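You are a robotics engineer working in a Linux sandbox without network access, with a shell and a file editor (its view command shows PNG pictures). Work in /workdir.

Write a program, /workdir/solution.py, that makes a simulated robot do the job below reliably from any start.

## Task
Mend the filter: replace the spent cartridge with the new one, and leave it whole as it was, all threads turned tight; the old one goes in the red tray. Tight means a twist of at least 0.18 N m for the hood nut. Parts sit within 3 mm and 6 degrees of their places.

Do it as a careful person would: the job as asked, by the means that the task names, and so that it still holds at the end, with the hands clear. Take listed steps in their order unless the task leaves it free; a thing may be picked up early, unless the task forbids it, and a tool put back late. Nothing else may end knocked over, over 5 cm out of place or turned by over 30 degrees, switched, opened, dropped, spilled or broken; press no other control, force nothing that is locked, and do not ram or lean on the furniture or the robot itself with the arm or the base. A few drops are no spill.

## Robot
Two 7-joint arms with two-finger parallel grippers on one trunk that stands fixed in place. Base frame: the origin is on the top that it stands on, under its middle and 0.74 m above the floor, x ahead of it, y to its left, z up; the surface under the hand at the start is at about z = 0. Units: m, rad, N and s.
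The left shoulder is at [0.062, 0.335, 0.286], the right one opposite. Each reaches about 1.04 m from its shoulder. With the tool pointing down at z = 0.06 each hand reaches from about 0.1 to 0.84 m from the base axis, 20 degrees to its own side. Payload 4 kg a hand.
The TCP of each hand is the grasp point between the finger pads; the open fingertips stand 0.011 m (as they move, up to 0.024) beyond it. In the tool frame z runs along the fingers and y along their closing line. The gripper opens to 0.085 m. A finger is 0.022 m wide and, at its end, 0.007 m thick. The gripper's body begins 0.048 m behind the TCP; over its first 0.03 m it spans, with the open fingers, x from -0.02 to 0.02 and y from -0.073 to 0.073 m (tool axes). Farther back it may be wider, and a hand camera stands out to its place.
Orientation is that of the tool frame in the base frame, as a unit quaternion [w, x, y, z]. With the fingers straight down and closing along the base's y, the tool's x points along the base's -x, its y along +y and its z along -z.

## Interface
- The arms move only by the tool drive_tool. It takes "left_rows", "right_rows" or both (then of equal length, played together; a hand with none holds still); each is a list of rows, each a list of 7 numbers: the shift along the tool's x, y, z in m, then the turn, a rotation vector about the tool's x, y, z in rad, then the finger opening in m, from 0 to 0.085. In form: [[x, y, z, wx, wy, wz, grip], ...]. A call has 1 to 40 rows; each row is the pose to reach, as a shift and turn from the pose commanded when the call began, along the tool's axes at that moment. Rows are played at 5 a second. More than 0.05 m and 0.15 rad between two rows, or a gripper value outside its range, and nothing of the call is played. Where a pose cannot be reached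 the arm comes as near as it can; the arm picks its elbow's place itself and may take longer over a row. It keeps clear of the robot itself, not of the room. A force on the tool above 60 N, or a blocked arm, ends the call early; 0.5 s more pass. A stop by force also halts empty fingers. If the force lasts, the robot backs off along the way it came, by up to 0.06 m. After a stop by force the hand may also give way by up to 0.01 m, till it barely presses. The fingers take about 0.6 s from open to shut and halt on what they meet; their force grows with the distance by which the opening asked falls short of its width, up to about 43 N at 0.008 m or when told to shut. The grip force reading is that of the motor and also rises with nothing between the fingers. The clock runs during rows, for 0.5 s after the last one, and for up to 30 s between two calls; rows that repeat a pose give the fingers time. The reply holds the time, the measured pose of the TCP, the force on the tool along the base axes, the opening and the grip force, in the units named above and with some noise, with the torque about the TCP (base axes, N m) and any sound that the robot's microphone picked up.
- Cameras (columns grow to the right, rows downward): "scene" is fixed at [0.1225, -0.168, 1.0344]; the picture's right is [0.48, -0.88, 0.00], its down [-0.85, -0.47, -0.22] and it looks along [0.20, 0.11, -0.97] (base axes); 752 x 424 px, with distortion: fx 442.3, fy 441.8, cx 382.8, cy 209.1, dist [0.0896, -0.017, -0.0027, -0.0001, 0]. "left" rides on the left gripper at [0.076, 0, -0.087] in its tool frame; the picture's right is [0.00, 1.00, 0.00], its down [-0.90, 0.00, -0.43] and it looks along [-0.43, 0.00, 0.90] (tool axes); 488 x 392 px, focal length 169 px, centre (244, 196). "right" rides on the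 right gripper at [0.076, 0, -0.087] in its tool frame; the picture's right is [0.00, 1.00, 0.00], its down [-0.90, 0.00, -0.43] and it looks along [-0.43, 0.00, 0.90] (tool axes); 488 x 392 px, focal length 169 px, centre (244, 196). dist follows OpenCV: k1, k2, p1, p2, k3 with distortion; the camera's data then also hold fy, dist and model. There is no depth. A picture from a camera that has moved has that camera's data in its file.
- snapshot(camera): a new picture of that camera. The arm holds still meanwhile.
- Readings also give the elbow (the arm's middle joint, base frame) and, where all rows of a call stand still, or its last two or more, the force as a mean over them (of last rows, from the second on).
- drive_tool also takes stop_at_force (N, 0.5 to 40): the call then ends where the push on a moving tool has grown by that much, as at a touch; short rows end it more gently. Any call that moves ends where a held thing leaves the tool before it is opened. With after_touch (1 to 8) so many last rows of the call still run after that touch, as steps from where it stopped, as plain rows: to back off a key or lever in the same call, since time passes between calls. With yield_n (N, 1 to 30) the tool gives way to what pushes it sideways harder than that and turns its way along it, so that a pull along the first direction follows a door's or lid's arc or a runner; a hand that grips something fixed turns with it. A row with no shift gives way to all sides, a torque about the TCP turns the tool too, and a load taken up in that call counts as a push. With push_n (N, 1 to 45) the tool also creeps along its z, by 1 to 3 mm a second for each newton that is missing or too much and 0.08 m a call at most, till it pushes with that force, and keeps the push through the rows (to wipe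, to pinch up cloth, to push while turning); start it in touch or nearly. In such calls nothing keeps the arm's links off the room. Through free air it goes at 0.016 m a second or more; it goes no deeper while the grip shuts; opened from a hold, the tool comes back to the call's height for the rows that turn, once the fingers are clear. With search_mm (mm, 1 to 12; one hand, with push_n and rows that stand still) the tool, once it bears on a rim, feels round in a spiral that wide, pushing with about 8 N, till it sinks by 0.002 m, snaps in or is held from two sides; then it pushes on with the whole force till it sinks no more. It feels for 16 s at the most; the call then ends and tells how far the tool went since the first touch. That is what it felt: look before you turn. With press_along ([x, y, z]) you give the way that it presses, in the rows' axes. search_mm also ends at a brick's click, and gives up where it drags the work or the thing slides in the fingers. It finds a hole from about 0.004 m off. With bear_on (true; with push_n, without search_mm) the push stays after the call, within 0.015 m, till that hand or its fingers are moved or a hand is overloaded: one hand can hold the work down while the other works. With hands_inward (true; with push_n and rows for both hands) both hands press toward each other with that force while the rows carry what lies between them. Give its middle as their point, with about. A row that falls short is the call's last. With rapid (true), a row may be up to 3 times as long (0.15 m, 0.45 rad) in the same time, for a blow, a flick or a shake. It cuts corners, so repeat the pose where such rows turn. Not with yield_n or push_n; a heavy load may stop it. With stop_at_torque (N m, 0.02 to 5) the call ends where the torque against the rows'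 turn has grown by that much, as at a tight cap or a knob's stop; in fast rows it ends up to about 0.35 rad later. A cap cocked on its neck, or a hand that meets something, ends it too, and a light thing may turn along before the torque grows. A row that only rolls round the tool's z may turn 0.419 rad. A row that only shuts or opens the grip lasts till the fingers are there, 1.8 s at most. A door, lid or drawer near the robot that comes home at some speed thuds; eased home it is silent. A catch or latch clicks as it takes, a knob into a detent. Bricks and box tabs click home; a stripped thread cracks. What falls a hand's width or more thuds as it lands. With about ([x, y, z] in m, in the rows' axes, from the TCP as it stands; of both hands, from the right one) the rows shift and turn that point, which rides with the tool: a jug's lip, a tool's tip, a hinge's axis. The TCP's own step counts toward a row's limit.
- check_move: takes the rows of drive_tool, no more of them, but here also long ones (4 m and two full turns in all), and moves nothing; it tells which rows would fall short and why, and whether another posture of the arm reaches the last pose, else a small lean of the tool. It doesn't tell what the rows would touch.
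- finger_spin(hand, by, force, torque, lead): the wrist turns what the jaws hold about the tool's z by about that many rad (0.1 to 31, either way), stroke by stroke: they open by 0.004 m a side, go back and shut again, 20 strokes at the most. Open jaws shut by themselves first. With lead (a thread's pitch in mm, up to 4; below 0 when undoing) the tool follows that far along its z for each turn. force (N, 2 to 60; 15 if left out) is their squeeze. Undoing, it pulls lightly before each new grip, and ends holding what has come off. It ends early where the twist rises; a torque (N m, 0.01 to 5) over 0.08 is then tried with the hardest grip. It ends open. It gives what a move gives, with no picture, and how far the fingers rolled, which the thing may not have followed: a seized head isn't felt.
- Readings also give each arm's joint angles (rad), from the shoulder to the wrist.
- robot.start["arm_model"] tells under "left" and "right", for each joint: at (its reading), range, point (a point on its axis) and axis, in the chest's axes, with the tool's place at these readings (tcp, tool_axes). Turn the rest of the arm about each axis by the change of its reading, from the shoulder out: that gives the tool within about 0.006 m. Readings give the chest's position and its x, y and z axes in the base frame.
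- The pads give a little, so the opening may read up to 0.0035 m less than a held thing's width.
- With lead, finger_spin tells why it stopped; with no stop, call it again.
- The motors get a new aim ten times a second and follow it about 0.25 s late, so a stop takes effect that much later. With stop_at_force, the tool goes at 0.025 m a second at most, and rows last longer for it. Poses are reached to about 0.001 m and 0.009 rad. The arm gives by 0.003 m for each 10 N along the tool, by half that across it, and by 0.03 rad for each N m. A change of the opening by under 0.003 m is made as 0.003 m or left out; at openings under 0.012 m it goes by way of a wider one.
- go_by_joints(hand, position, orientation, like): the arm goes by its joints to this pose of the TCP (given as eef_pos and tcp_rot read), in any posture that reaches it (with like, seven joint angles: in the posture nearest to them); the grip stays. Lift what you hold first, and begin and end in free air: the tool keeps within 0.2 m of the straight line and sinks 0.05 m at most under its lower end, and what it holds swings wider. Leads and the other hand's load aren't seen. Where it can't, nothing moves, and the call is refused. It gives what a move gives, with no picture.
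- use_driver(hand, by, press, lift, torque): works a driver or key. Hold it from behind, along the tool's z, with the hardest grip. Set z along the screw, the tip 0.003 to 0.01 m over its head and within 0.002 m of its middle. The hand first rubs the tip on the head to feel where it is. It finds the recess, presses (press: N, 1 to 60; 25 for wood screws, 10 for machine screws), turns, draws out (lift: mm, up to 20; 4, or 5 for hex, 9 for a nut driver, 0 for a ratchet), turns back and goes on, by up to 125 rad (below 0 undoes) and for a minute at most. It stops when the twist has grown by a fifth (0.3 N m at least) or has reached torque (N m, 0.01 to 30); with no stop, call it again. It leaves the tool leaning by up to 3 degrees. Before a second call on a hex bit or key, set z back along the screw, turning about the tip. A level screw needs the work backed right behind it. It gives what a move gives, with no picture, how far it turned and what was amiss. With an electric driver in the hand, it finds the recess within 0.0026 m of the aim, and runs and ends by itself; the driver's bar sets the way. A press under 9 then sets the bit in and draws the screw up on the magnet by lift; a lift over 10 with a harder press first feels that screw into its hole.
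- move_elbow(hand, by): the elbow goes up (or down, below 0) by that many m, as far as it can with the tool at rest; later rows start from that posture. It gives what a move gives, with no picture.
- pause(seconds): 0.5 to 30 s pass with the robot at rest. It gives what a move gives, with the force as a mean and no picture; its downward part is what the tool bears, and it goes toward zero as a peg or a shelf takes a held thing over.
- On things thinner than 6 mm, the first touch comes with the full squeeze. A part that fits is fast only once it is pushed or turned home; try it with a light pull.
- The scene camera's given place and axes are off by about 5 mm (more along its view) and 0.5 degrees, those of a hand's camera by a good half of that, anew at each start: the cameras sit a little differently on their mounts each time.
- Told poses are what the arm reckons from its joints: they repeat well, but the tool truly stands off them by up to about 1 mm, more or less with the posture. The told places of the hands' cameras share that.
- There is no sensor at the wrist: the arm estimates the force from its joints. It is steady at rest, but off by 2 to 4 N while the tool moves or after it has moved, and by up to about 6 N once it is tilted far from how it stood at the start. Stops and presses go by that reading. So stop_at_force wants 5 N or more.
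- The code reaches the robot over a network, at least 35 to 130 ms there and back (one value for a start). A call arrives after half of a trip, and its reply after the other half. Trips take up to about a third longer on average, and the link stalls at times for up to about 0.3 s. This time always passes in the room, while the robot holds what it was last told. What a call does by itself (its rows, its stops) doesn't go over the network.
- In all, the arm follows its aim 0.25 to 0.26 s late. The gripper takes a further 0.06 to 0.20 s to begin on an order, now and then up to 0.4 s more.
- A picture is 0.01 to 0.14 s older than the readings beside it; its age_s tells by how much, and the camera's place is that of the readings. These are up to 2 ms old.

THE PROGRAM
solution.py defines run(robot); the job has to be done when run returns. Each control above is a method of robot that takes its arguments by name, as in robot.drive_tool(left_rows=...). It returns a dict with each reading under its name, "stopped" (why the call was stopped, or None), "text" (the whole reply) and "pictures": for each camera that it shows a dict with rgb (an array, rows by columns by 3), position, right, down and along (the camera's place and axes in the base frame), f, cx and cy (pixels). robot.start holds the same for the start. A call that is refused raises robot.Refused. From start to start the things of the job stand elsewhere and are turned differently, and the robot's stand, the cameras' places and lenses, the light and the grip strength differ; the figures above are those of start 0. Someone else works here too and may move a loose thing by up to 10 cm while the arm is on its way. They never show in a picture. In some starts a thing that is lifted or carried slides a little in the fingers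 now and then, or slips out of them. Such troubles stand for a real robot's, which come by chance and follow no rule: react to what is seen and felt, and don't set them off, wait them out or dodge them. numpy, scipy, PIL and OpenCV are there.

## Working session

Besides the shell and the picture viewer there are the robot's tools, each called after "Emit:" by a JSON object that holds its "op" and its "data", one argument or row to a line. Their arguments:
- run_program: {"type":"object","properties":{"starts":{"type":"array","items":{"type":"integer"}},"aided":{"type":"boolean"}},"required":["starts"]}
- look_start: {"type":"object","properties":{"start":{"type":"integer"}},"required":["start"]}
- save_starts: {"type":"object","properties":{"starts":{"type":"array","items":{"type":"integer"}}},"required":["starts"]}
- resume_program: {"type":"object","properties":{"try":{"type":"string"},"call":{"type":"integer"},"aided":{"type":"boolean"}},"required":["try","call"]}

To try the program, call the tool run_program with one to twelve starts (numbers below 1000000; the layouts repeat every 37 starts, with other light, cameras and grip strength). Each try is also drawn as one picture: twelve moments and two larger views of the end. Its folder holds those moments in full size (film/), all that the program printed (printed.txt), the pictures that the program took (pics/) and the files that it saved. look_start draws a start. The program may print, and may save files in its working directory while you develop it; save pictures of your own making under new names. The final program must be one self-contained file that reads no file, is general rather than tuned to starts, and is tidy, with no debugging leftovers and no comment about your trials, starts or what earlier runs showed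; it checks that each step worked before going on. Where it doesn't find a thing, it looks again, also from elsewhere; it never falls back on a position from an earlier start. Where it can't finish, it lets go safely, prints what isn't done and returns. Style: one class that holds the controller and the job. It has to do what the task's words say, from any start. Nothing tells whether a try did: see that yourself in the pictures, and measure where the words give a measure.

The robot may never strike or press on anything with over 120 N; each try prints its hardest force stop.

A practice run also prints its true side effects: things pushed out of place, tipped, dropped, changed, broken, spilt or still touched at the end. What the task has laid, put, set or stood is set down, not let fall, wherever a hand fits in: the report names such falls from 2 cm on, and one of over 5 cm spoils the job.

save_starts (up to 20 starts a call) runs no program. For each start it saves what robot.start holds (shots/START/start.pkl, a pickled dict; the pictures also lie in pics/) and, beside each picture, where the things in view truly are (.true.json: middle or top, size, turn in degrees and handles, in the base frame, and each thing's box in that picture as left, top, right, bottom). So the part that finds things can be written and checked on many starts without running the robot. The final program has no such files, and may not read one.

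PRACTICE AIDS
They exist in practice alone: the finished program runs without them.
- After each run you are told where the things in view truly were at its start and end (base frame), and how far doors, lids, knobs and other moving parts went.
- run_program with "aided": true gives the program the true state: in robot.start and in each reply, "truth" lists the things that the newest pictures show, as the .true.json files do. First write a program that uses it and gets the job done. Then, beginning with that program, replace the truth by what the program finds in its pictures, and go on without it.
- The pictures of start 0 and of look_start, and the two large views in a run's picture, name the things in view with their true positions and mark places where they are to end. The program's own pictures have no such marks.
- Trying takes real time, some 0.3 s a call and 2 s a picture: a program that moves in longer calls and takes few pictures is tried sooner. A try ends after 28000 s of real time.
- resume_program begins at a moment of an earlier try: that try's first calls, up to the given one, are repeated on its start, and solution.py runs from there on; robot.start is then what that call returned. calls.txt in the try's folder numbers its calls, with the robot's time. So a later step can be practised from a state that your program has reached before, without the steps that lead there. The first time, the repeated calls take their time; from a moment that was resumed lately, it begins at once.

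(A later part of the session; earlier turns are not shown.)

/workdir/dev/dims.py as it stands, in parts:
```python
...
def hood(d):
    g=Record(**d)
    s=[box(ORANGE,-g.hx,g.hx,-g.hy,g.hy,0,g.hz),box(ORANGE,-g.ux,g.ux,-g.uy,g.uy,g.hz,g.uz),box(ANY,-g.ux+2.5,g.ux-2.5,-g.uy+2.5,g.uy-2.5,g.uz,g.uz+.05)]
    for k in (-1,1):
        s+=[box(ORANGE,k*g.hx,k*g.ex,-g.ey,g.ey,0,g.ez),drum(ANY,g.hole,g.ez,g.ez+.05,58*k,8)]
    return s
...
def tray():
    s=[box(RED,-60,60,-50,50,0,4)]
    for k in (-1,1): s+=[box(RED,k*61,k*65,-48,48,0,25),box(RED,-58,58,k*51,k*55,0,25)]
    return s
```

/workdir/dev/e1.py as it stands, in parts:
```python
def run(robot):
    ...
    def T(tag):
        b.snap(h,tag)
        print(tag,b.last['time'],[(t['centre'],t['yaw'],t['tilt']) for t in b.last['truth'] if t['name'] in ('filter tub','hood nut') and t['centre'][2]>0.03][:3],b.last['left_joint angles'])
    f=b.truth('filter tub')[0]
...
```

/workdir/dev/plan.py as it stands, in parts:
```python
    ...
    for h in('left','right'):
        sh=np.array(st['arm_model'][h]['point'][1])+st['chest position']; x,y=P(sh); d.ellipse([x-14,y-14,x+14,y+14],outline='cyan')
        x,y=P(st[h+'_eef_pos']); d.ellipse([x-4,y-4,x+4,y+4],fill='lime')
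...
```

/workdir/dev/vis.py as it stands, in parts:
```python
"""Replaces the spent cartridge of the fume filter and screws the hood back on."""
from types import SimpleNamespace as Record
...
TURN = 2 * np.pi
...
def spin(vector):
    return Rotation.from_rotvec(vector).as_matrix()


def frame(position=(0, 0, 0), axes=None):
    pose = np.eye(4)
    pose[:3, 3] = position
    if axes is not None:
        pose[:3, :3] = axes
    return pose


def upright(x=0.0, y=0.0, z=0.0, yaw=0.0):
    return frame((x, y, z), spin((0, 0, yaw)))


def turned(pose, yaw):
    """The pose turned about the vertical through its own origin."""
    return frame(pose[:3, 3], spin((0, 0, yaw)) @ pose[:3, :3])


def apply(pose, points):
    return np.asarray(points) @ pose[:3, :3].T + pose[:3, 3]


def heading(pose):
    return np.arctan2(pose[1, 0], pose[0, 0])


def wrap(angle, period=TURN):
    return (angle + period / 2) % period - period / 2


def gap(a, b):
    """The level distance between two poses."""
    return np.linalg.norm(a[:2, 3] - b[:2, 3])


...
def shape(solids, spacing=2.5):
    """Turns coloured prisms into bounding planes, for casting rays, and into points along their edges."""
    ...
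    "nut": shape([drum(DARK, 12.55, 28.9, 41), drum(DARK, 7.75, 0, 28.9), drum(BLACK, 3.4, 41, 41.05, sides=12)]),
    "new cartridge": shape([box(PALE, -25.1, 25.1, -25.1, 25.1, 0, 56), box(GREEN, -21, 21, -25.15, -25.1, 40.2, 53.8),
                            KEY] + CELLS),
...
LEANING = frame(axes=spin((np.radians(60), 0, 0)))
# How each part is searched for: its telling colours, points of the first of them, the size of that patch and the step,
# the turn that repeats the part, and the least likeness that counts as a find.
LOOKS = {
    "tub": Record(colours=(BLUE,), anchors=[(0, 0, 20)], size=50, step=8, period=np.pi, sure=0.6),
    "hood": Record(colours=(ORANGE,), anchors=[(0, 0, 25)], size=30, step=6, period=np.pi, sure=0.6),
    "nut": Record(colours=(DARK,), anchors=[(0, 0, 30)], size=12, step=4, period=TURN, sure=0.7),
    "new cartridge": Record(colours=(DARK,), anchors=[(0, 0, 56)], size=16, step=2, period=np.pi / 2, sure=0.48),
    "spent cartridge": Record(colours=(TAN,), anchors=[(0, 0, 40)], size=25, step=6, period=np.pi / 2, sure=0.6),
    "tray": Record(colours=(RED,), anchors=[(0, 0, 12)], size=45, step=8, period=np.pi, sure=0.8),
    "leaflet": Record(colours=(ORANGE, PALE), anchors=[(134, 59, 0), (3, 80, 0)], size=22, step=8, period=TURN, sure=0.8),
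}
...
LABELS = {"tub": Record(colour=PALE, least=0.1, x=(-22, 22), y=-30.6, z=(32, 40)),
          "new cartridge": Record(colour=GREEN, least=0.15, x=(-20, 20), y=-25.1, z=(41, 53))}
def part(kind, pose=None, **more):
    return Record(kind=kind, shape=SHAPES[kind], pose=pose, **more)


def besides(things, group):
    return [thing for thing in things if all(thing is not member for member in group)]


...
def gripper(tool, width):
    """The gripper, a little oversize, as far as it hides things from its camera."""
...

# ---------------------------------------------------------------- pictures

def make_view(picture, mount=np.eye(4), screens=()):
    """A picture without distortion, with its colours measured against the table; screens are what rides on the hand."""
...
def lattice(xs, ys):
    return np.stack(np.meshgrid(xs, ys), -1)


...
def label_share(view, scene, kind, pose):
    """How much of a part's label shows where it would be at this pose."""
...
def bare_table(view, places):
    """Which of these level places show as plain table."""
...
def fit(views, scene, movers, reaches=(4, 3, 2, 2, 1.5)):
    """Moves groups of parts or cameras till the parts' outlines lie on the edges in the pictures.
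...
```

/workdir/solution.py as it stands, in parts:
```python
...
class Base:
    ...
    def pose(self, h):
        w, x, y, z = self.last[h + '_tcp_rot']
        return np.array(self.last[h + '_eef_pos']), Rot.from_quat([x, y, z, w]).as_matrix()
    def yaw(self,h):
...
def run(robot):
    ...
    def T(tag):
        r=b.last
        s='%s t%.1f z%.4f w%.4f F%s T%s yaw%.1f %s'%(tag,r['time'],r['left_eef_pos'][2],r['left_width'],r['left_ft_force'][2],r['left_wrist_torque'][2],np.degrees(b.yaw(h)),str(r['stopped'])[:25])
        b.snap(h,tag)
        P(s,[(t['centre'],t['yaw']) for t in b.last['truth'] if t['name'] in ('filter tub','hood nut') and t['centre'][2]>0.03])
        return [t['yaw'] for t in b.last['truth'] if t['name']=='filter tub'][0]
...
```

```bash
cd /workdir && python - <<'E'
s=open('dev/vis.py').read()
s=s.replace("the least likeness that counts as a find.","the least likeness and share of its outline that count as a find.")
for k,v in (('np.pi, sure=0.6),\n    "hood"','np.pi, sure=(0.6, 0.35)),\n    "hood"'),('np.pi, sure=0.6),\n    "nut"','np.pi, sure=(0.6, 0.35)),\n    "nut"'),('sure=0.7)','sure=(0.6, 0.6))'),('sure=0.48)','sure=(0.48, 0.4))'),('sure=0.6)','sure=(0.6, 0.35))'),('np.pi, sure=0.8)','np.pi, sure=(0.8, 0))'),('TURN, sure=0.8)','TURN, sure=(0.42, 0.3))')):
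    assert k in s,k
    s=s.replace(k,v)
open('dev/vis.py','w').write(s)
E
cat > dev/job.py <<'E'


# ---------------------------------------------------------------- the robot and its job

DOWN = frame(axes=np.diag([1.0, -1.0, -1.0]))
WRIST, NEAR, FAR = 0.31, 0.26, 0.72     # the wrist's distance from the TCP, and its limits from the shoulder
SWING = 0.75 * np.pi                    # how far the hand rolls to either side; at 0 its camera points outward
HOVER = 0.14                            # the empty hand clears everything at this height
LEVEL = (0.01, 0.01, 0, 0, 0, 0.1)      # how a part that stands on the table may be off
PITCH, STUD = 0.001, 0.014              # the thread's pitch, and how far a stud stands out of the hood
TIGHT = 0.18
# How each part is taken: the TCP's height over its foot, the opening before, and the width between the jaws.
GRIPS = {"nut": Record(height=0.0505, opening=0.038, width=0.024),
         "hood": Record(height=0.026, opening=0.08, width=0.062),
         "new cartridge": Record(height=0.061, opening=0.072, width=0.05),
         "spent cartridge": Record(height=0.061, opening=0.072, width=0.05)}


def above(pose, height):
    return frame((*pose[:2, 3], height), pose[:3, :3])


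def lifted(pose, rise):
    return above(pose, pose[2, 3] + rise)


def misfit(a, b):
    """How far two poses lie apart across the table, for a part about 0.1 m long."""
    return gap(a, b) + 0.05 * Rotation.from_matrix(a[:3, :3] @ b[:3, :3].T).magnitude()


class FilterJob:
    """Takes the filter apart, changes its cartridge and builds it up again. What goes amiss raises RuntimeError."""

    def __init__(self, robot):
        self.robot = robot
        start = robot.start
        self.arms = [Record(name=name, opening=min(start[name + "_width"], 0.085), mount=None,
                            shoulder=np.add(start["chest position"],
                                            np.array(start["arm_model"][name]["point"][1]) @ start["chest axes"]))
                     for name in ("left", "right")]
        self.arm, self.held, self.hold = None, None, None
        self.note(start)
        for arm in self.arms:
            arm.camera = np.linalg.inv(arm.tool) @ make_view(start["pictures"][arm.name]).told
        # A part's seat is its place in the tub's frame; it is mounted while it sits there.
        self.tub = part("tub", seat=np.eye(4), mounted=True, oriented=False)
        self.hood = part("hood", seat=upright(z=0.046), mounted=True)
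        self.nuts = [part("nut", seat=upright(x, 0, 0.052), mounted=True, screwed=True) for x in (0.058, -0.058)]
        self.spent = part("spent cartridge", seat=upright(z=0.008), mounted=True)
        self.new = part("new cartridge", seat=upright(z=0.008), mounted=False, oriented=False)
        self.tray = part("tray", mounted=False)
        self.leaflet = part("leaflet", mounted=False)
        self.parts = [self.hood, self.tub, *self.nuts, self.spent, self.new, self.tray, self.leaflet]
        self.surveyed, self.bad_spots, self.home = [], [], None

    # ------------------------------------------------------------ the job

    def run(self):
        steps = [("find the parts", self.survey),
                 ("take the first nut off", self.put_aside, self.nuts[0]),
                 ("take the second nut off", self.put_aside, self.nuts[1]),
                 ("take the hood off", self.put_aside, self.hood),
                 ("put the spent cartridge in the tray", self.discard),
                 ("put the new cartridge in", self.put_on, self.new),
                 ("put the hood on", self.put_on, self.hood),
                 ("put the first nut on", self.put_on, self.nuts[0]),
                 ("tighten the first nut", self.tighten, self.nuts[0]),
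                 ("put the second nut on", self.put_on, self.nuts[1]),
                 ("tighten the second nut", self.tighten, self.nuts[1]),
                 ("set the filter straight", self.straighten),
                 ("check the result", self.inspect)]
        for k, (name, *step) in enumerate(steps):
            if not self.insist(name, *step):
                self.give_up()
                print("Not done:", "; ".join(later[0] for later in steps[k:]))
                return
        print("The filter is mended.")

    def insist(self, name, step, *things):
        for attempt in range(5):
            try:
                if attempt:
                    self.draw_back()
                step(*things)
                return True
            except (RuntimeError, self.robot.Refused) as trouble:
                print(f"While trying to {name}: {trouble}")
        return False

    def give_up(self):
        for step in (self.draw_back, self.park):
            try:
                step()
            except (RuntimeError, self.robot.Refused) as trouble:
                print(f"While letting go: {trouble}")

    def survey(self):
        """Finds the parts, and measures the filter and the hand's camera against each other."""
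        pictures = self.robot.start["pictures"]
        self.surveyed = [make_view(pictures["scene"])] + [
            make_view(pictures[arm.name], screens=[gripper(arm.tool, arm.width)]) for arm in self.arms]
        for thing in (self.leaflet, self.tub, self.tray, self.new):
            if thing.pose is None:
                self.spot(thing, self.surveyed, 0.8)
        self.choose_arm(self.tub, self.tray, self.new)
        for thing in (self.tray, self.new):
            if thing.pose is None and not self.spot(thing, self.surveyed, 0.8):
                self.seek(thing)
        self.choose_arm(self.tub, self.tray, self.new)

    def put_aside(self, thing):
        if self.held is not thing:
            self.pick(thing, self.tub)
        self.park()

    def discard(self):
        if self.held is not self.spent:
            self.pick(self.spent, self.tray)

        def goal():
            out = self.tray.pose[:2, 3] - self.arm.shoulder[:2]
            reach = np.linalg.norm(out)
            shift = np.clip(np.clip(reach, NEAR, FAR - 0.03) - reach, -0.017, 0.017) * out / reach
            return upright(*shift, 0.004) @ self.tray.pose

        def aim():
            return self.handiest([self.carrying(turned(goal(), k * TURN / 4)) for k in range(4)])

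        self.hover(self.tray, aim)
        self.set_down(self.leaned(aim()))
        self.release()
        if not self.spot(self.spent, [self.look()], 0.05) or gap(self.spent.pose, self.tray.pose) > 0.04:
            raise RuntimeError("the spent cartridge isn't seen in the tray")

    def put_on(self, thing):
        """Sets a part on its seat, or a nut on its stud."""
        if thing is self.new and not self.tub.oriented:
            self.orient(self.tub)
        if self.held is not thing:
            self.pick(thing, self.tub, thing.seat)
        rest, entry = {"nut": (0.006, STUD), "hood": (0, 0.02), "new cartridge": (0, 0.038)}[thing.kind]

        def aim():
            seat = self.tub.pose @ thing.seat
            if thing.kind != "nut":
                return self.carrying(seat)
            across = heading(seat) + TURN / 4 + heading(self.hold)
            return self.handiest([self.carrying(upright(*seat[:3, 3], across + k * np.pi)) for k in (0, 1)])

        self.hover(self.tub, aim)
        if thing is self.new and not self.tub.oriented:
            raise RuntimeError("the tub has been moved")
        for _ in range(5):
            self.move(lifted(aim(), entry + 0.004))
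            self.gauge(self.look(), self.tub)
            if misfit(aim(), self.arm.tool) < 0.0004:
                break
        self.set_down(lifted(aim(), rest), entry - rest + 0.004, force=8)
        thing.mounted, thing.screwed = True, False
        self.release()
        thing.pose = lifted(self.tub.pose @ thing.seat, rest)
        self.check_seat(thing, rest)

    def check_seat(self, thing, rest=0.0):
        view = self.look()
        if not self.spot(self.tub, [view]):
            self.hover(self.tub, lambda: self.over(self.tub.pose))
            view = self.look()
        seat = thing.pose
        fit([view], self.scene(), [([thing], (0.002, 0.002, 0.002, 0.02, 0.02, 0.05))])
        off = np.linalg.norm(thing.pose[:3, 3] - seat[:3, 3])
        thing.pose = seat
        if thing.fitted < 0.4 or off > 0.003:
            raise RuntimeError(f"the {thing.kind} doesn't sit in its place")

    def straighten(self):
        """Slides the filter back to where it stood, if turning the nuts has shifted it."""
        self.hover(self.tub, lambda: self.over(self.tub.pose))
        if misfit(self.tub.pose, self.home) > 0.02:
            self.grasp(self.hood, self.home @ self.hood.seat)
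            self.move(above(self.carrying(self.home @ self.hood.seat), self.arm.tool[2, 3]), step=0.006, turn=0.05,
                      stop_at_force=15)
            self.shift_filter(self.hood.pose @ np.linalg.inv(self.hood.seat), besides(self.group(self.tub), [self.hood]))
            self.release()
            self.home = self.tub.pose

    def inspect(self):
        self.hover(self.tub, lambda: self.handiest([self.over(self.tub.pose, yaw=heading(self.tub.pose) + k * TURN / 4)
                                                    for k in (-1, 1)]))
        for thing in (self.hood, *self.nuts):
            self.check_seat(thing)
        self.move(above(self.arm.tool, 0.22))

    # ------------------------------------------------------------ the nuts

    def roll(self, angle, opening, turn=0.2, sink=0.0, **options):
        """Sets the opening, then rolls the hand clockwise about its own axis."""
        self.arm.opening = opening
        count = int(np.ceil(abs(angle) / turn))
        return self.drive([frame((0, 0, sink * t), spin((0, 0, angle * t))) for t in np.linspace(0, 1, count + 1)], **options)

    def regrip(self, nut, swing):
        """Lets go of a nut on its stud, rolls back and closes on it anew, centred by eye."""
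        self.held = None
        self.roll(self.swing() - swing, GRIPS["nut"].opening)
        self.gauge(self.look(), self.tub)
        self.move(self.over(nut.pose, nut.pose[2, 3] + GRIPS["nut"].height, swing=swing))
        self.squeeze(nut, 0.021)

    def stroke(self, nut, angle):
        """Turns the held nut along its thread."""
        sink = PITCH * angle / TURN
        if self.roll(angle, self.arm.opening, sink=sink):
            raise RuntimeError("the hand was stopped while it turned a nut")
        self.held = None
        seat = self.tub.pose @ nut.seat
        nut.pose = lifted(seat, np.clip(nut.pose[2, 3] - seat[2, 3] - 0 * sink, 0, 0.006))

    def unscrew(self, nut):
        """Undoes a nut, and ends holding it just over its stud."""
        self.reach_for(nut, lambda: self.over(nut.pose, nut.pose[2, 3] + GRIPS["nut"].height, swing=-SWING))
        for _ in range(9 if nut.screwed else 2):
            self.regrip(nut, -SWING)
            self.stroke(nut, -2 * SWING)
        nut.screwed = False
        self.take(nut)
        nut.mounted = False
        self.move(lifted(self.arm.tool, 0.012), step=0.004)
        view, before = self.look(), [t.pose for t in self.group(self.tub)]
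        fit([view], self.scene(), [(self.group(self.tub), (0.004, 0.004, 0.004, 0.05, 0.05, 0.05))], (6, 4, 3, 2, 1.5))
        rise = (self.tub.pose @ nut.seat)[2, 3] - nut.seat[2, 3]
        for thing, pose in zip(self.group(self.tub), before):
            thing.pose = pose
        if rise > 0.004:
            self.move(lifted(self.arm.tool, -0.012), step=0.003)
            nut.mounted = True
            self.release()
            raise RuntimeError("the nut still held its stud")

    def tighten(self, nut):
        """Runs a nut down, then turns it in small steps, bearing on it, till the filter turns along on the table.

        Pressed down like that, the filter holds well over the twist that counts as tight."""
        self.reach_for(nut, lambda: self.over(nut.pose, nut.pose[2, 3] + GRIPS["nut"].height, swing=SWING))
        while nut.pose[2, 3] - nut.seat[2, 3] > 0.0019:
            self.regrip(nut, SWING)
            self.stroke(nut, 2 * SWING)
        twists = []
        for _ in range(5):
            self.regrip(nut, SWING)
            self.roll(0, 0.0)
            for _ in range(18):
                before = heading(self.tub.pose)
                self.roll(SWING / 9, 0.0, turn=0.07, push_n=13)
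                twists.append(self.arm.twist)
                self.held = None
                self.gauge(self.look(), self.tub, nut)
                twist = max(twists[-3:]) - np.median(twists[-10:])
                if wrap(before - heading(self.tub.pose)) > 0.05:
                    print(f"A nut is tight, at a twist of about {twist:.2f} N m.")
                    nut.pose = self.tub.pose @ nut.seat
                    self.release()
                    return
        raise RuntimeError("the nut doesn't get tight")

    # ------------------------------------------------------------ taking and leaving parts

    def pick(self, thing, to, seat=None):
        """Takes a part up, held so that the same hand can bring it to another part, or to a seat on that."""
        self.choose_arm(thing, to)
        if thing.kind == "nut" and thing.mounted:
            self.unscrew(thing)
        else:
            self.grasp(thing, None if seat is None or thing.kind == "nut" else to.pose @ seat)
            thing.mounted = False
        self.move(above(self.arm.tool, self.safe_height()), step=0.012)

    def grasp(self, thing, goal):
        grip = GRIPS[thing.kind]

        def aim():
            if thing.kind == "nut":
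                return self.handiest([self.over(thing.pose, grip.height, swing=s) for s in np.linspace(-2, 2, 9)])
            holds = [upright(z=grip.height, yaw=yaw) @ DOWN for yaw in np.arange(0, TURN - 0.1, LOOKS[thing.kind].period)]
            ends = [thing.pose] + ([] if goal is None else [goal])
            return self.leaned(thing.pose @ min(holds, key=lambda hold: max(self.strain(end @ hold) for end in ends)))

        for _ in range(3):
            if thing is self.new and not thing.oriented:
                self.orient(thing)
            self.hover(thing, aim, grip.opening)
            if thing is not self.new or thing.oriented:
                break
        else:
            raise RuntimeError(f"the {thing.kind} doesn't stay where it is")
        self.reach_for(thing, aim)
        self.squeeze(thing, grip.width - 0.008)
        self.gauge(self.look(), thing)
        self.take(thing)

    def reach_for(self, thing, aim):
        """Lowers the open hand round a part."""
        if misfit(aim(), self.arm.tool) > 0.002 or self.arm.opening != GRIPS[thing.kind].opening:
            self.hover(thing, aim, GRIPS[thing.kind].opening)
            self.move(above(aim(), self.arm.tool[2, 3]))
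        if self.move(aim(), step=0.005, stop_at_force=10):
            raise RuntimeError(f"the fingers met something on their way to the {thing.kind}")
        self.gauge(self.look(), thing)
        self.move(aim())

    def squeeze(self, thing, opening):
        self.roll(0, opening)
        if not -0.003 < self.arm.width - GRIPS[thing.kind].width < 0.004:
            raise RuntimeError(f"the fingers didn't close on the {thing.kind}")
        self.take(thing)

    def take(self, thing):
        self.held, self.hold = thing, np.linalg.inv(self.arm.tool) @ thing.pose

    def carrying(self, pose):
        """The tool's pose that puts the held part at a pose."""
        return pose @ np.linalg.inv(self.hold)

    def set_down(self, tool, rise=0.008, force=6):
        """Lowers the held part till it bears, which has to be at the given pose of the tool."""
        if self.arm.tool[2, 3] > tool[2, 3] + rise + 0.02:
            self.move(above(tool, self.arm.tool[2, 3]))
            self.move(lifted(tool, rise), step=0.005, stop_at_force=12)
        start = self.arm.tool
        for _ in range(2):
            self.move(above(start, tool[2, 3] - 0.004), step=0.002, stop_at_force=force)
            if self.arm.tool[2, 3] < tool[2, 3] + 0.0025:
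                return
        raise RuntimeError(f"the {self.held.kind} met something on its way down")

    def release(self):
        opening, self.held = min(self.arm.width + 0.016, 0.085), None
        self.roll(0, opening)
        self.move(above(self.arm.tool, HOVER), step=0.015)

    def park(self):
        """Stands the held part on a free spot of the table."""
        thing = self.held
        if thing is None:
            return
        spot = self.free_spot(thing)
        self.bad_spots.append(spot)

        def aim():
            return self.handiest([self.carrying(upright(*spot, 0, heading(thing.pose) + k * TURN / 12)) for k in range(12)])

        self.travel(aim())
        self.gauge(self.look())
        self.set_down(aim())
        self.release()
        thing.pose = upright(*thing.pose[:2, 3], 0, heading(thing.pose))
        if not self.spot(thing, [self.look()]):
            raise RuntimeError(f"the {thing.kind} isn't seen where it was put")

    def free_spot(self, thing):
        """The bare place nearest to the filter where there is room for a part and for the hand that takes it."""
        size, room = (0.03, 0.06) if thing.kind == "nut" else (0.07, 0.1)
        span = np.arange(-0.45, 0.45, 0.005)
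        places = lattice(span, span) + self.tub.pose[:2, 3]
        free = np.any([bare_table(view, places) for view in self.surveyed], 0)
        clear = cv2.distanceTransform(free.astype(np.uint8), cv2.DIST_L2, 5) * 0.005
        places = places[clear > size]
        outlines = np.vstack([apply(t.pose, t.shape.points[::3])[:, :2] for t in besides(self.scene(), [thing])])
        idle = besides(self.arms, [self.arm])[0]
        for place in sorted(places, key=lambda p: np.linalg.norm(p - self.tub.pose[:2, 3])):
            if NEAR + 0.04 < np.linalg.norm(place - self.arm.shoulder[:2]) < FAR - 0.05 \
                    and np.linalg.norm(outlines - place, axis=1).min() > room \
                    and all(np.linalg.norm(place - spot) > 0.04 for spot in self.bad_spots) \
                    and np.linalg.norm(place - idle.tool[:2, 3]) > 0.25 and self.room(np.r_[place, 0]) > 0.1:
                return place
        raise RuntimeError(f"there is no free spot for the {thing.kind}")

    def draw_back(self):
        """Gets the hand clear after a mishap; a part that it holds stays in it."""
        if self.arm is None:
            return
        if self.held is not None and self.held.mounted:
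            self.held = None
        if self.held is None and self.arm.tool[2, 3] < HOVER - 0.01 and self.arm.opening < self.arm.width - 0.001:
            self.roll(0, min(self.arm.width + 0.016, 0.085))
        self.move(above(self.arm.tool, max(self.safe_height(), self.arm.tool[2, 3])), step=0.012)

    # ------------------------------------------------------------ looking

    def scene(self):
        return [thing for thing in self.parts if thing.pose is not None]

    def group(self, thing):
        """The parts that move together with a part, the most telling one first."""
        return [t for t in self.parts if t.mounted] if thing.mounted else [thing]

    def shift_filter(self, pose, group):
        shift = upright(*pose[:2, 3], 0, heading(pose)) @ np.linalg.inv(self.tub.pose)
        for thing in group:
            thing.pose = shift @ thing.pose

    def look(self):
        arm = self.arm
        picture = self.robot.snapshot(camera=arm.name)["pictures"][arm.name]
        view = make_view(picture, np.eye(4) if arm.mount is None else arm.mount)
        arm.tool = view.told @ np.linalg.inv(arm.camera)
        view.screens = [gripper(arm.tool, arm.width)]
        if self.held is not None:
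            self.held.pose = arm.tool @ self.hold
        return view

    def spot(self, thing, views, radius=0.0):
        """Looks for a part within a radius of where it is thought to be, and tells whether it is there."""
        group = self.group(thing)
        lead, known = group[0], thing.pose is not None
        others = besides(self.scene(), group)
        before = best = [t.pose for t in group]
        starts = before if known else [upright(0.45, 0.1) @ (LEANING if t is self.leaflet else t.seat if t.mounted
                                                              else np.eye(4)) for t in group]
        record = 0.0
        for view in views:
            for member, pose in zip(group, starts):
                member.pose = pose
            score = search(view, group, view.screens + besides(others, [self.tray]),
                           lead.pose[:2, 3] if radius else None, radius)
            spread = {"leaflet": (0.02, 0, 0, 0, 0, 0), "tray": (0,) * 6}.get(thing.kind, LEVEL)
            fit([view], others + group, [(group, spread)])
            if np.all(np.array([score, lead.fitted]) >= LOOKS[lead.kind].sure) and score + lead.fitted > record:
                record, best = score + lead.fitted, [t.pose for t in group]
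        for member, pose in zip(group, best):
            member.pose = pose
        if record and (not known or gap(before[0], lead.pose) > 0.025):
            for member in group:
                member.oriented = False
            if thing.mounted:
                self.home = self.tub.pose
        return record > 0

    def gauge(self, view, thing=None, hidden=None):
        """Measures a part that has hardly moved, and how the held one sits in the fingers."""
        movers = [] if thing is None else [(self.group(thing), (0.003, 0.003, 0, 0, 0, 0.05))]
        carried = self.held is not None and self.held is not thing
        if carried:
            jaws = Record(shape=None, pose=self.arm.tool)
            movers.append(([jaws, self.held], (0.001, 0.0005, 0.001, 0.005, 0.02, 0.005)))
        fit([view], self.scene(), movers)
        if carried:
            self.take(self.held)
        for group, _ in movers:
            lead = next(t for t in group if t.shape is not None)
            if lead.fitted < 0.3:
                raise RuntimeError(f"the {lead.kind} isn't seen where it should be")

    def hover(self, thing, aim, opening=None):
        """Brings the hand over the pose that aim gives, and follows the part there if it has been moved."""
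        for _ in range(6):
            target = aim()
            self.travel(target, opening)
            view = self.look()
            if self.held is not None:
                self.gauge(view)
            if not (self.spot(thing, [view]) or self.spot(thing, [view], 0.14)):
                self.seek(thing)
            elif misfit(aim(), target) < 0.02:
                return
        raise RuntimeError(f"the {thing.kind} doesn't stay where it is")

    def seek(self, thing):
        """Looks for a missing part from higher up, and then from other places."""
        near = next((t.pose for t in (thing, self.tub) if t.pose is not None), self.arm.tool)
        for turn in (0, 0.5, -0.5):
            out = spin((0, 0, turn)) @ (near[:3, 3] - self.arm.shoulder) * (1, 1, 0)
            place = frame(self.arm.shoulder + out * np.clip(1, *np.array([0.33, 0.55]) / np.linalg.norm(out)))
            for swing in (0, 2.1, -2.1):
                tool = self.over(place, 0.24, swing=swing)
                if self.strain(tool) < np.pi:
                    self.travel(tool, height=0.24)
                    views = [self.look(), make_view(self.robot.snapshot(camera="scene")["pictures"]["scene"])]
                    if self.spot(thing, views, 0.8 if thing.pose is None else 0.2 + 0.4 * abs(turn)):
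                        return
        raise RuntimeError(f"the {thing.kind} isn't to be found")

    def read_front(self, thing, views):
        """Turns the model of a keyed part the right way round, if its label shows."""
        yaws = np.arange(0, TURN - 0.1, LOOKS[thing.kind].period)
        shares = [max(label_share(view, self.scene(), thing.kind, turned(thing.pose, yaw)) for view in views) for yaw in yaws]
        if max(shares) > LABELS[thing.kind].least + sorted(shares)[-2]:
            yaw = yaws[np.argmax(shares)]
            if thing is self.tub:
                self.home = turned(self.home, yaw)
                for other in besides(self.parts, [thing, self.new, self.tray, self.leaflet]):
                    other.seat = upright(yaw=-yaw) @ other.seat
            thing.pose, thing.oriented = turned(thing.pose, yaw), True

    def orient(self, thing):
        """Looks at a keyed part from its sides till its label shows."""
        self.hover(thing, lambda: self.over(thing.pose))
        for yaw in sorted(heading(thing.pose) + np.arange(8) * TURN / 8, key=lambda y: abs(wrap(y - heading(self.arm.tool)))):
            tool = self.over(thing.pose, yaw=yaw) @ frame((0.045, 0, 0))
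            if self.strain(tool) < 2.7:
                self.travel(tool)
                view = self.look()
                if self.spot(thing, [view]):
                    self.read_front(thing, [view])
                    if thing.oriented:
                        return
        raise RuntimeError(f"the label of the {thing.kind} isn't to be seen")

    def calibrate(self):
        """Finds how the hand's camera sits on its mount, from views of the filter from all round."""
        if self.tub.pose is None:
            self.seek(self.tub)
        views, places = [], []
        for swing in np.linspace(1, -1, 4) * SWING * np.sign(self.swing()):
            self.hover(self.tub, lambda: self.over(self.tub.pose, swing=swing))
            views.append(self.look())
            self.gauge(views[-1], self.tub)
            places.append(self.tub.pose)
        middle = np.mean([pose[:3, 3] for pose in places], 0)
        if max(gap(pose, frame(middle)) for pose in places) > 0.012:
            raise RuntimeError("the filter has been moved")
        shift = np.mean([(middle - pose[:3, 3]) @ view.pose[:3, :3] for view, pose in zip(views, places)], 0)
        for view in views:
            view.pose = view.told @ frame(shift)
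        self.shift_filter(frame(middle, self.tub.pose[:3, :3]), self.group(self.tub))
        self.read_front(self.tub, views)
        fit(views, self.scene(), [(self.group(self.tub), LEVEL), (views, (0.003,) * 3 + (0.006,) * 3)], (3, 2, 2, 1.5, 1.5))
        if self.tub.fitted < 0.5:
            raise RuntimeError("the views of the filter don't agree")
        self.arm.mount = np.linalg.inv(views[0].told) @ views[0].pose
        self.surveyed += views

    # ------------------------------------------------------------ where the hands may go

    def choose_arm(self, *things):
        """Sets an arm that reaches these parts to work, and gets the other one out of its way."""
        places = np.array([t.pose[:3, 3] for t in things if t.pose is not None] or [self.arms[0].tool[:3, 3]])

        def margin(arm):
            reach = np.linalg.norm((places - arm.shoulder)[:, :2], axis=1)
            return min(reach.min() - NEAR, FAR - 0.02 - reach.max(), self.before_leaflet(arm.shoulder * (1, 1, 0)) / 4)

        if self.arm is None or margin(self.arm) < -0.02:
            self.arm = max(self.arms, key=lambda arm: min(margin(arm), 0.03))
        self.stow(besides(self.arms, [self.arm])[0], np.vstack([places, *[t.pose[:3, 3] for t in self.scene()[:-1]]]))
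        if self.arm.mount is None:
            self.calibrate()

    def stow(self, idle, places):
        worker = self.arm
        swept = np.vstack([worker.shoulder + t * (places - worker.shoulder) for t in (0.5, 0.75, 1)])[:, :2]

        def distance(place):
            return min(np.linalg.norm(swept - place[:2], axis=1).min(), 0.34)

        options = [idle.shoulder * (1, 1, 0) + spin((0, 0, a)) @ (0.29, 0, 0.36) for a in np.arange(-1.5, 1.55, 0.1)]
        options = [p for p in options if self.leaflet.pose is not None and self.before_leaflet(p * (1, 1, 0)) > -0.07]
        best = max(options, key=lambda p: distance(p) - 0.05 * np.linalg.norm(p - idle.tool[:3, 3]), default=None)
        if best is not None and distance(best) > distance(idle.tool[:3, 3]) + 0.04:
            self.arm = idle
            try:
                self.travel(self.over(frame(best), swing=np.clip(self.swing(), -SWING, SWING)), height=best[2])
            finally:
                self.arm = worker

    def before_leaflet(self, point):
        """How far a point lies in front of the leaflet, which leans toward the wall."""
        return 1.0 if self.leaflet.pose is None else apply(np.linalg.inv(self.leaflet.pose), point)[2]

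    def room(self, point):
        """How far a point is from the leaflet, the arms' feet and the post between them."""
        posts = np.array([arm.shoulder[:2] for arm in self.arms] + [(0, 0)])
        return min(self.before_leaflet(point), np.linalg.norm(posts - point[:2], axis=1).min() - 0.07)

    def strain(self, tool):
        """How awkward a pose of the tool is: its swing, and more where the camera or a knuckle lacks room."""
        room = min(self.room(p) for p in apply(tool, [(0.105, 0, -0.08), (0, 0.075, -0.05), (0, -0.075, -0.05)]))
        return abs(self.swing(tool)) + 100 * max(0.02 - room, 0)

    def handiest(self, tools):
        return min(tools, key=self.strain)

    def azimuth(self, pose):
        return np.arctan2(*(pose[:3, 3] - self.arm.shoulder)[1::-1])

    def swing(self, tool=None):
        """How far a pose of the tool, or else the tool as it stands, is rolled from the middle of its range."""
        if tool is None:
            return wrap(self.swing(self.arm.tool) + self.arm.roll) - self.arm.roll
        return wrap(heading(tool) - self.azimuth(tool))

    def over(self, pose, height=HOVER, yaw=None, swing=None):
        """The tool pointing down over a pose, at a yaw or a swing, or else in the handiest way."""
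        if yaw is None and swing is None:
            return self.handiest([self.over(pose, height, swing=s) for s in np.linspace(-2, 2, 9)])
        return upright(*pose[:2, 3], height, self.azimuth(pose) + swing if yaw is None else yaw) @ DOWN

    def leaned(self, tool):
        """A pose of the tool, leaning about the TCP as little as it takes for the arm to reach it."""
        axis = spin((0, 0, self.azimuth(tool))) @ (0, 1, 0)
        for lean in sorted(np.arange(-15, 16) * 0.02, key=abs):
            option = frame(tool[:3, 3], spin(lean * axis) @ tool[:3, :3])
            if NEAR < np.linalg.norm(apply(option, (0, 0, -WRIST)) - self.arm.shoulder) < FAR:
                return option
        raise RuntimeError("that is out of the arm's reach")

    def safe_height(self):
        """The height at which the hand, and what it holds, clears everything on the table."""
        if self.held is None:
            return HOVER
        top = max(apply(t.pose, t.shape.corners)[:, 2].max() for t in besides(self.scene(), [self.held, self.leaflet]))
        hang = self.arm.tool[2, 3] - apply(self.held.pose, self.held.shape.corners)[:, 2].min()
        return max(top + hang + 0.015, HOVER)

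    # ------------------------------------------------------------ moving

    def note(self, reply):
        for arm in self.arms:
            turn = Rotation.from_quat(np.roll(reply[arm.name + "_tcp_rot"], -1))
            arm.tool = frame(reply[arm.name + "_eef_pos"], turn.as_matrix())
            arm.width, arm.roll = reply[arm.name + "_width"], reply[arm.name + "_joint angles"][6]
            arm.twist = reply[arm.name + "_wrist_torque"][2]
        if self.held is not None:
            self.held.pose = self.arm.tool @ self.hold

    def drive(self, poses, **options):
        """Plays poses that are given in the tool's frame, and tells why it was stopped, if it was."""
        rows = [[*map(float, pose[:3, 3]), *map(float, turn), float(self.arm.opening)]
                for pose, turn in zip(poses, self.turns(poses))]
        reply = self.robot.drive_tool(**{self.arm.name + "_rows": rows}, **options)
        self.note(reply)
        if self.held is not None and self.arm.width < GRIPS[self.held.kind].width - 0.003:
            thing, self.held = self.held, None
            if not thing.mounted:
                thing.pose, thing.oriented = upright(*thing.pose[:2, 3], 0, heading(thing.pose)), False
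            raise RuntimeError(f"the {thing.kind} slipped out of the fingers")
        return reply["stopped"]

    @staticmethod
    def turns(poses):
        """The poses' rotation vectors, going on past half a turn."""
        turns = np.array([Rotation.from_matrix(pose[:3, :3]).as_rotvec() for pose in poses])
        turns[:, 2] = np.unwrap(turns[:, 2])
        return turns

    def move(self, target, step=0.04, turn=0.14, **options):
        """Goes straight to a pose, rolling the way that the wrist allows, and tells whether a touch stopped it."""
        for _ in range(8):
            start = self.arm.tool
            yaw = self.swing(target) - self.swing() + wrap(self.azimuth(target) - self.azimuth(start))
            tilt = Rotation.from_matrix(target[:3, :3] @ turned(start, yaw)[:3, :3].T).as_rotvec()
            shift = target[:3, 3] - start[:3, 3]
            count = int(max(np.linalg.norm(shift) / step, (abs(yaw) + np.linalg.norm(tilt)) / turn)) + 1
            way = [frame(start[:3, 3] + t * shift, spin(t * tilt) @ spin((0, 0, t * yaw)) @ start[:3, :3])
                   for t in np.arange(1, count + 1) / count][:int(min(2.9 / turn if abs(yaw) > 2.9 else 39, 39))]
            stopped = self.drive([np.linalg.inv(start) @ pose for pose in way + way[-1:]], **options)
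            if stopped and "stop_at_force" in options:
                return True
            if stopped:
                raise RuntimeError(stopped)
            if len(way) == count and np.linalg.norm(self.arm.tool[:3, 3] - target[:3, 3]) < 0.006:
                return False
        raise RuntimeError("the arm doesn't get to where it should")

    def travel(self, target, opening=None, height=None):
        """Goes over a pose of the tool, by way of a safe height."""
        height = max(self.safe_height(), height or 0)
        if self.arm.tool[2, 3] < height - 0.005:
            self.move(self.leaned(above(self.arm.tool, height)), step=0.02)
        if opening is not None:
            self.arm.opening = opening
        if self.arm.tool[2, 3] > height + 0.03:
            self.move(self.leaned(above(target, self.arm.tool[2, 3])))
        self.move(self.leaned(above(target, height)), step=0.04 if self.held is None else 0.03)


def run(robot):
    FilterJob(robot).run()
E
cat > dev/devtail.py <<'E'


# ---- development only
import pickle, time, os, traceback
class Tap:
    def __init__(s, robot):
        s.r = robot; s.start = robot.start; s.Refused = robot.Refused; s.n = 0; s.truth = robot.start.get('truth'); s.t = 0
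        s.f = open('trace.pkl', 'wb'); pickle.dump(('start', {}, robot.start), s.f); s.log = open('log.txt', 'w')
    def __getattr__(s, name):
        def call(**kw):
            s.n += 1
            try: r = getattr(s.r, name)(**kw)
            except s.Refused as e:
                s.P('REFUSED', name, e); pickle.dump((name, kw, str(e)), s.f); raise
            pickle.dump((name, kw, r), s.f); s.f.flush()
            s.t = r.get('time', s.t)
            if name == 'snapshot': s.truth = r.get('truth')
            if name == 'drive_tool':
                h = 'left' if 'left_rows' in kw else 'right'; rows = kw[h + '_rows']
                extra = [l for l in r['text'].split('\n') if not l.startswith(('left', 'right', 'chest', 'time'))]
                s.P('   .', h[0], len(rows), np.round(rows[-1], 4).tolist(), {k: v for k, v in kw.items() if 'rows' not in k} or '', '->', r[h + '_eef_pos'],
                    'w', r[h + '_width'], 'g', r[h + '_grasp_force'], 'F', r[h + '_ft_force'], 'T', r[h + '_wrist_torque'][2], 'j7', r[h + '_joint angles'][6], *extra)
            return r
        return call
    def P(s, *a): print('%d %.1f' % (s.n, s.t), *a, file=s.log, flush=True)
NM = {'tub': 'filter tub', 'hood': 'fan hood', 'nut': 'hood nut', 'tray': 'red tray', 'leaflet': 'fume filter leaflet'}
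MID = {'tub': (0, 0, .033), 'hood': (0, 0, .02), 'nut': (0, 0, .0205), 'new cartridge': (0, .002, .028), 'spent cartridge': (0, .002, .028), 'tray': (0, 0, .004), 'leaflet': (0, .15, 0)}
class Dev(FilterJob):
    def err(s, t):
        if t.pose is None: return t.kind + ' None'
        c = apply(t.pose, MID[t.kind]); out = '%s %s %.1f tilt%.1f f%.2f' % (t.kind[:5], np.round(c * 1e3, 1).tolist(), np.degrees(heading(t.pose)), np.degrees(np.arccos(min(1, t.pose[2, 2]))), getattr(t, 'fitted', 0))
        T = s.robot.truth or []; T = T['things'] if isinstance(T, dict) else T
        T = [x for x in T if x['name'] == NM.get(t.kind, t.kind)]
        if T:
            x = min(T, key=lambda x: np.linalg.norm(c - x.get('centre', x.get('top'))))
            out += ' ERR %s yaw %s tilt %s' % (np.round((c - x.get('centre', x.get('top'))) * 1e3, 1).tolist(), x['yaw'], x.get('tilt'))
        return out
    def spot(s, thing, views, radius=0.0):
        r = super().spot(thing, views, radius)
        s.robot.P('  spot', radius, r, np.round(SCORES[-len(views):], 2), s.err(s.tub if thing.mounted else thing)); return r
    def gauge(s, view, thing=None, *a):
        try: super().gauge(view, thing, *a)
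        finally: s.robot.P('  gauge', s.err(s.tub if thing.mounted else thing) if thing else '', '| held ' + s.err(s.held) if s.held and s.held is not thing else '', '| ' + s.err(a[0]) if a else '')
    def check_seat(s, thing, *a):
        try: super().check_seat(thing, *a)
        finally: s.robot.P('  seat', s.err(thing))
    def calibrate(s):
        super().calibrate(); m = s.arm.mount
        s.robot.P('  mount', s.arm.name, np.round(m[:3, 3] * 1e3, 1), np.round(Rotation.from_matrix(m[:3, :3]).as_rotvec() * 1e3, 1), s.err(s.tub), s.tub.oriented)
    def insist(s, name, step, *things):
        s.robot.P('STEP', name)
        def traced(*a):
            try: step(*a)
            except Exception as e:
                s.robot.P('TROUBLE', e, [f.name for f in traceback.extract_tb(e.__traceback__)][1:]); raise
        r = super().insist(name, traced, *things)
        if os.environ.get('STOP', STOP) == name: raise SystemExit
        return r
SCORES = []; _search = search; STOP = ''
def search(*a):
    SCORES.append(_search(*a)); return SCORES[-1]
def run(robot):
    try: Dev(Tap(robot)).run()
    except SystemExit: pass
E
cat > dev/mk.sh <<'E'
#!/bin/bash
# mk.sh [dev [stop-step]]
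cd /workdir; cat dev/vis.py dev/job.py > solution.py
if [ "$1" = dev ]; then sed "s/STOP = ''/STOP = '$2'/" dev/devtail.py >> solution.py; fi
python -m py_compile solution.py && wc -l solution.py
E
chmod +x dev/mk.sh; dev/mk.sh dev "take the first nut off"
```

```text
1183 solution.py
```

Emit:
{"op": "run_program", "data": {
  "starts": [0,7,11,13],
  "aided": true
}}

```text
start 0: the program ran to its end; ended at 186 s after 76 calls; force stops 0; side effects: none; picture: runs/016_start0/film.png
truly, at the start (base frame, m): filter tub middle [0.236, -0.107, 0.033], turned -54.0 degrees; new cartridge middle [0.376, -0.126, 0.028], turned 65.0 degrees; fan hood middle [0.236, -0.107, 0.066], turned -54.0 degrees; hood nut middle [0.202, -0.06, 0.072], turned -54.0 degrees; hood nut middle [0.27, -0.154, 0.072], turned -54.0 degrees; red tray top [0.31, 0.127, 0.004], turned -102.0 degrees; fume filter leaflet middle [0.619, -0.176, 0.133], turned -91.0 degrees; extruder cover middle [0.39, -0.495, 0.007], turned -84.0 degrees; extruder body middle [0.38, -0.595, 0.011], turned -98.0 degrees; tension lever middle [0.27, -0.529, 0.007], turned -80.0 degrees; scrap tray middle [0.31, 0.127, 0.013], turned -102.0 degrees; extruder leaflet middle [0.609, -0.73, 0.133], turned -90.0 degrees; pivot bush middle [0.28, -0.62, 0.008], turned -90.0 degrees
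truly, at the end (base frame, m): filter tub middle [0.237, -0.109, 0.033], turned -47.0 degrees; new cartridge middle [0.376, -0.126, 0.028], turned 65.0 degrees; fan hood middle [0.237, -0.109, 0.066], turned -47.0 degrees; hood nut middle [0.198, -0.067, 0.072], turned -47.0 degrees; hood nut middle [0.166, -0.185, 0.021], turned 76.0 degrees; red tray top [0.31, 0.127, 0.004], turned -102.0 degrees; extruder cover middle [0.39, -0.495, 0.007], turned -84.0 degrees; scrap tray middle [0.31, 0.127, 0.013], turned -102.0 degrees; tension lever middle [0.27, -0.529, 0.007], turned -80.0 degrees; extruder body middle [0.38, -0.595, 0.011], turned -98.0 degrees; fume filter leaflet middle [0.619, -0.176, 0.133], turned -91.0 degrees; extruder leaflet middle [0.609, -0.73, 0.133], turned -90.0 degrees; pivot bush middle [0.28, -0.62, 0.008], turned -90.0 degrees

start 7: the program ran to its end; ended at 223 s after 105 calls; force stops 0; side effects: none; picture: runs/016_start7/film.png
truly, at the start (base frame, m): filter tub middle [0.493, 0.383, 0.033], turned -113.0 degrees; new cartridge middle [0.599, 0.311, 0.028], turned 9.0 degrees; fan hood middle [0.493, 0.383, 0.066], turned -113.0 degrees; hood nut middle [0.515, 0.436, 0.072], turned -113.0 degrees; hood nut middle [0.47, 0.329, 0.072], turned -113.0 degrees; red tray top [0.723, 0.468, 0.004], turned -146.0 degrees; extruder cover middle [0.35, 0.081, 0.007], turned -129.0 degrees; extruder body middle [0.272, 0.018, 0.011], turned -143.0 degrees; tension lever middle [0.241, 0.142, 0.007], turned -125.0 degrees; pivot bush middle [0.184, 0.071, 0.008], turned -135.0 degrees; extruder leaflet middle [0.338, -0.24, 0.133], turned -135.0 degrees; scrap tray middle [0.723, 0.468, 0.013], turned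 -146.0 degrees; fume filter leaflet middle [0.733, 0.149, 0.133], turned -138.0 degrees
truly, at the end (base frame, m): filter tub middle [0.495, 0.392, 0.033], turned -113.0 degrees; new cartridge middle [0.599, 0.311, 0.028], turned 9.0 degrees; fan hood middle [0.495, 0.392, 0.066], turned -113.0 degrees; hood nut middle [0.402, 0.428, 0.021], turned 51.0 degrees; hood nut middle [0.472, 0.339, 0.072], turned -113.0 degrees; red tray top [0.723, 0.468, 0.004], turned -146.0 degrees; extruder leaflet middle [0.338, -0.24, 0.133], turned -135.0 degrees; scrap tray middle [0.723, 0.468, 0.013], turned -146.0 degrees; tension lever middle [0.241, 0.142, 0.007], turned -125.0 degrees; extruder body middle [0.272, 0.018, 0.011], turned -143.0 degrees; extruder cover middle [0.35, 0.081, 0.007], turned -129.0 degrees; pivot bush middle [0.184, 0.071, 0.008], turned -135.0 degrees; feed knob middle [0.088, -0.131, 0.007], turned 45.0 degrees; fume filter leaflet middle [0.733, 0.149, 0.133], turned -138.0 degrees; cap screw middle [0.067, -0.209, 0.022], turned 45.0 degrees; hex screwdriver middle [0.008, -0.265, 0.076], turned -135.0 degrees
While trying to find the parts: the arm doesn't get to where it should
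While trying to find the parts: the arm doesn't get to where it should
While trying to find the parts: the arm doesn't get to where it should
While trying to find the parts: stopped in row 6 (right hand): the arm was blocked (upper arm on something outside); the commanded pose is now the measured one

start 11: the program ran to its end; ended at 60 s after 47 calls; force stops 0; side effects: none; picture: runs/016_start11/film.png
truly, at the start (base frame, m): filter tub middle [0.473, 0.049, 0.033], turned -9.0 degrees; new cartridge middle [0.46, -0.075, 0.028], turned -36.0 degrees; fan hood middle [0.473, 0.049, 0.066], turned -9.0 degrees; hood nut middle [0.416, 0.058, 0.072], turned -9.0 degrees; hood nut middle [0.531, 0.04, 0.072], turned -9.0 degrees; red tray top [0.179, 0.076, 0.004], turned 26.0 degrees; fume filter leaflet middle [0.536, 0.273, 0.133], turned -5.0 degrees; scrap tray middle [0.179, 0.076, 0.013], turned 26.0 degrees
truly, at the end (base frame, m): filter tub middle [0.473, 0.049, 0.033], turned -9.0 degrees; new cartridge middle [0.46, -0.075, 0.028], turned -36.0 degrees; fan hood middle [0.473, 0.049, 0.066], turned -9.0 degrees; hood nut middle [0.416, 0.058, 0.072], turned -9.0 degrees; hood nut middle [0.531, 0.04, 0.072], turned -9.0 degrees; red tray top [0.179, 0.076, 0.004], turned 26.0 degrees; fume filter leaflet middle [0.536, 0.273, 0.133], turned -5.0 degrees; scrap tray middle [0.179, 0.076, 0.013], turned 26.0 degrees; extruder cover middle [0.795, 0.09, 0.007], turned 6.0 degrees; tension lever middle [0.829, -0.03, 0.007], turned 10.0 degrees
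While trying to find the parts: the arm doesn't get to where it should
While trying to find the parts: the arm doesn't get to where it should
While trying to find the parts: the arm doesn't get to where it should
While trying to find the parts: the arm doesn't get to where it should
While trying to find the parts: the arm doesn't get to where it should
Not done: find the parts; take the first nut off; take the second nut off; take the hood off; put the spent cartridge in the tray; put the new cartridge in; put the hood on; put the first nut on; tighten the first nut; put the second nut on; tighten the second nut; set the filter straight; check the result

start 13: the program ran to its end; ended at 222 s after 114 calls; force stops 0; side effects: none; picture: runs/016_start13/film.png
truly, at the start (base frame, m): filter tub middle [0.266, -0.066, 0.033], turned -111.0 degrees; new cartridge middle [0.166, -0.212, 0.028], turned -156.0 degrees; fan hood middle [0.266, -0.066, 0.066], turned -111.0 degrees; hood nut middle [0.287, -0.012, 0.072], turned -111.0 degrees; hood nut middle [0.245, -0.12, 0.072], turned -111.0 degrees; red tray top [0.252, 0.217, 0.004], turned -89.0 degrees; fume filter leaflet middle [0.506, 0.025, 0.133], turned -91.0 degrees; extruder cover middle [0.29, -0.395, 0.007], turned -84.0 degrees; extruder body middle [0.28, -0.495, 0.011], turned -98.0 degrees; extruder leaflet middle [0.509, -0.63, 0.133], turned -90.0 degrees; scrap tray middle [0.252, 0.217, 0.013], turned -89.0 degrees; tension lever middle [0.17, -0.429, 0.007], turned -80.0 degrees
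truly, at the end (base frame, m): filter tub middle [0.265, -0.07, 0.033], turned -109.0 degrees; new cartridge middle [0.166, -0.212, 0.028], turned -156.0 degrees; fan hood middle [0.265, -0.07, 0.066], turned -109.0 degrees; hood nut middle [0.171, -0.037, 0.021], turned -4.0 degrees; hood nut middle [0.246, -0.125, 0.072], turned -109.0 degrees; red tray top [0.252, 0.217, 0.004], turned -89.0 degrees; scrap tray middle [0.252, 0.217, 0.013], turned -89.0 degrees; fume filter leaflet middle [0.506, 0.025, 0.133], turned -91.0 degrees; extruder body middle [0.28, -0.495, 0.011], turned -98.0 degrees; extruder leaflet middle [0.509, -0.63, 0.133], turned -90.0 degrees; tension lever middle [0.17, -0.429, 0.007], turned -80.0 degrees; extruder cover middle [0.29, -0.395, 0.007], turned -84.0 degrees; feed knob middle [0.255, -0.73, 0.007], turned 90.0 degrees; idler bearing middle [0.18, -0.74, 0.004], turned -90.0 degrees; hex screwdriver middle [0.293, -0.881, 0.076], turned -90.0 degrees; drive gear middle [0.18, -0.8, 0.007], turned 90.0 degrees
While trying to find the parts: the arm doesn't get to where it should
While trying to find the parts: the arm doesn't get to where it should
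While trying to find the parts: the arm doesn't get to where it should
While trying to find the parts: the arm doesn't get to where it should
```

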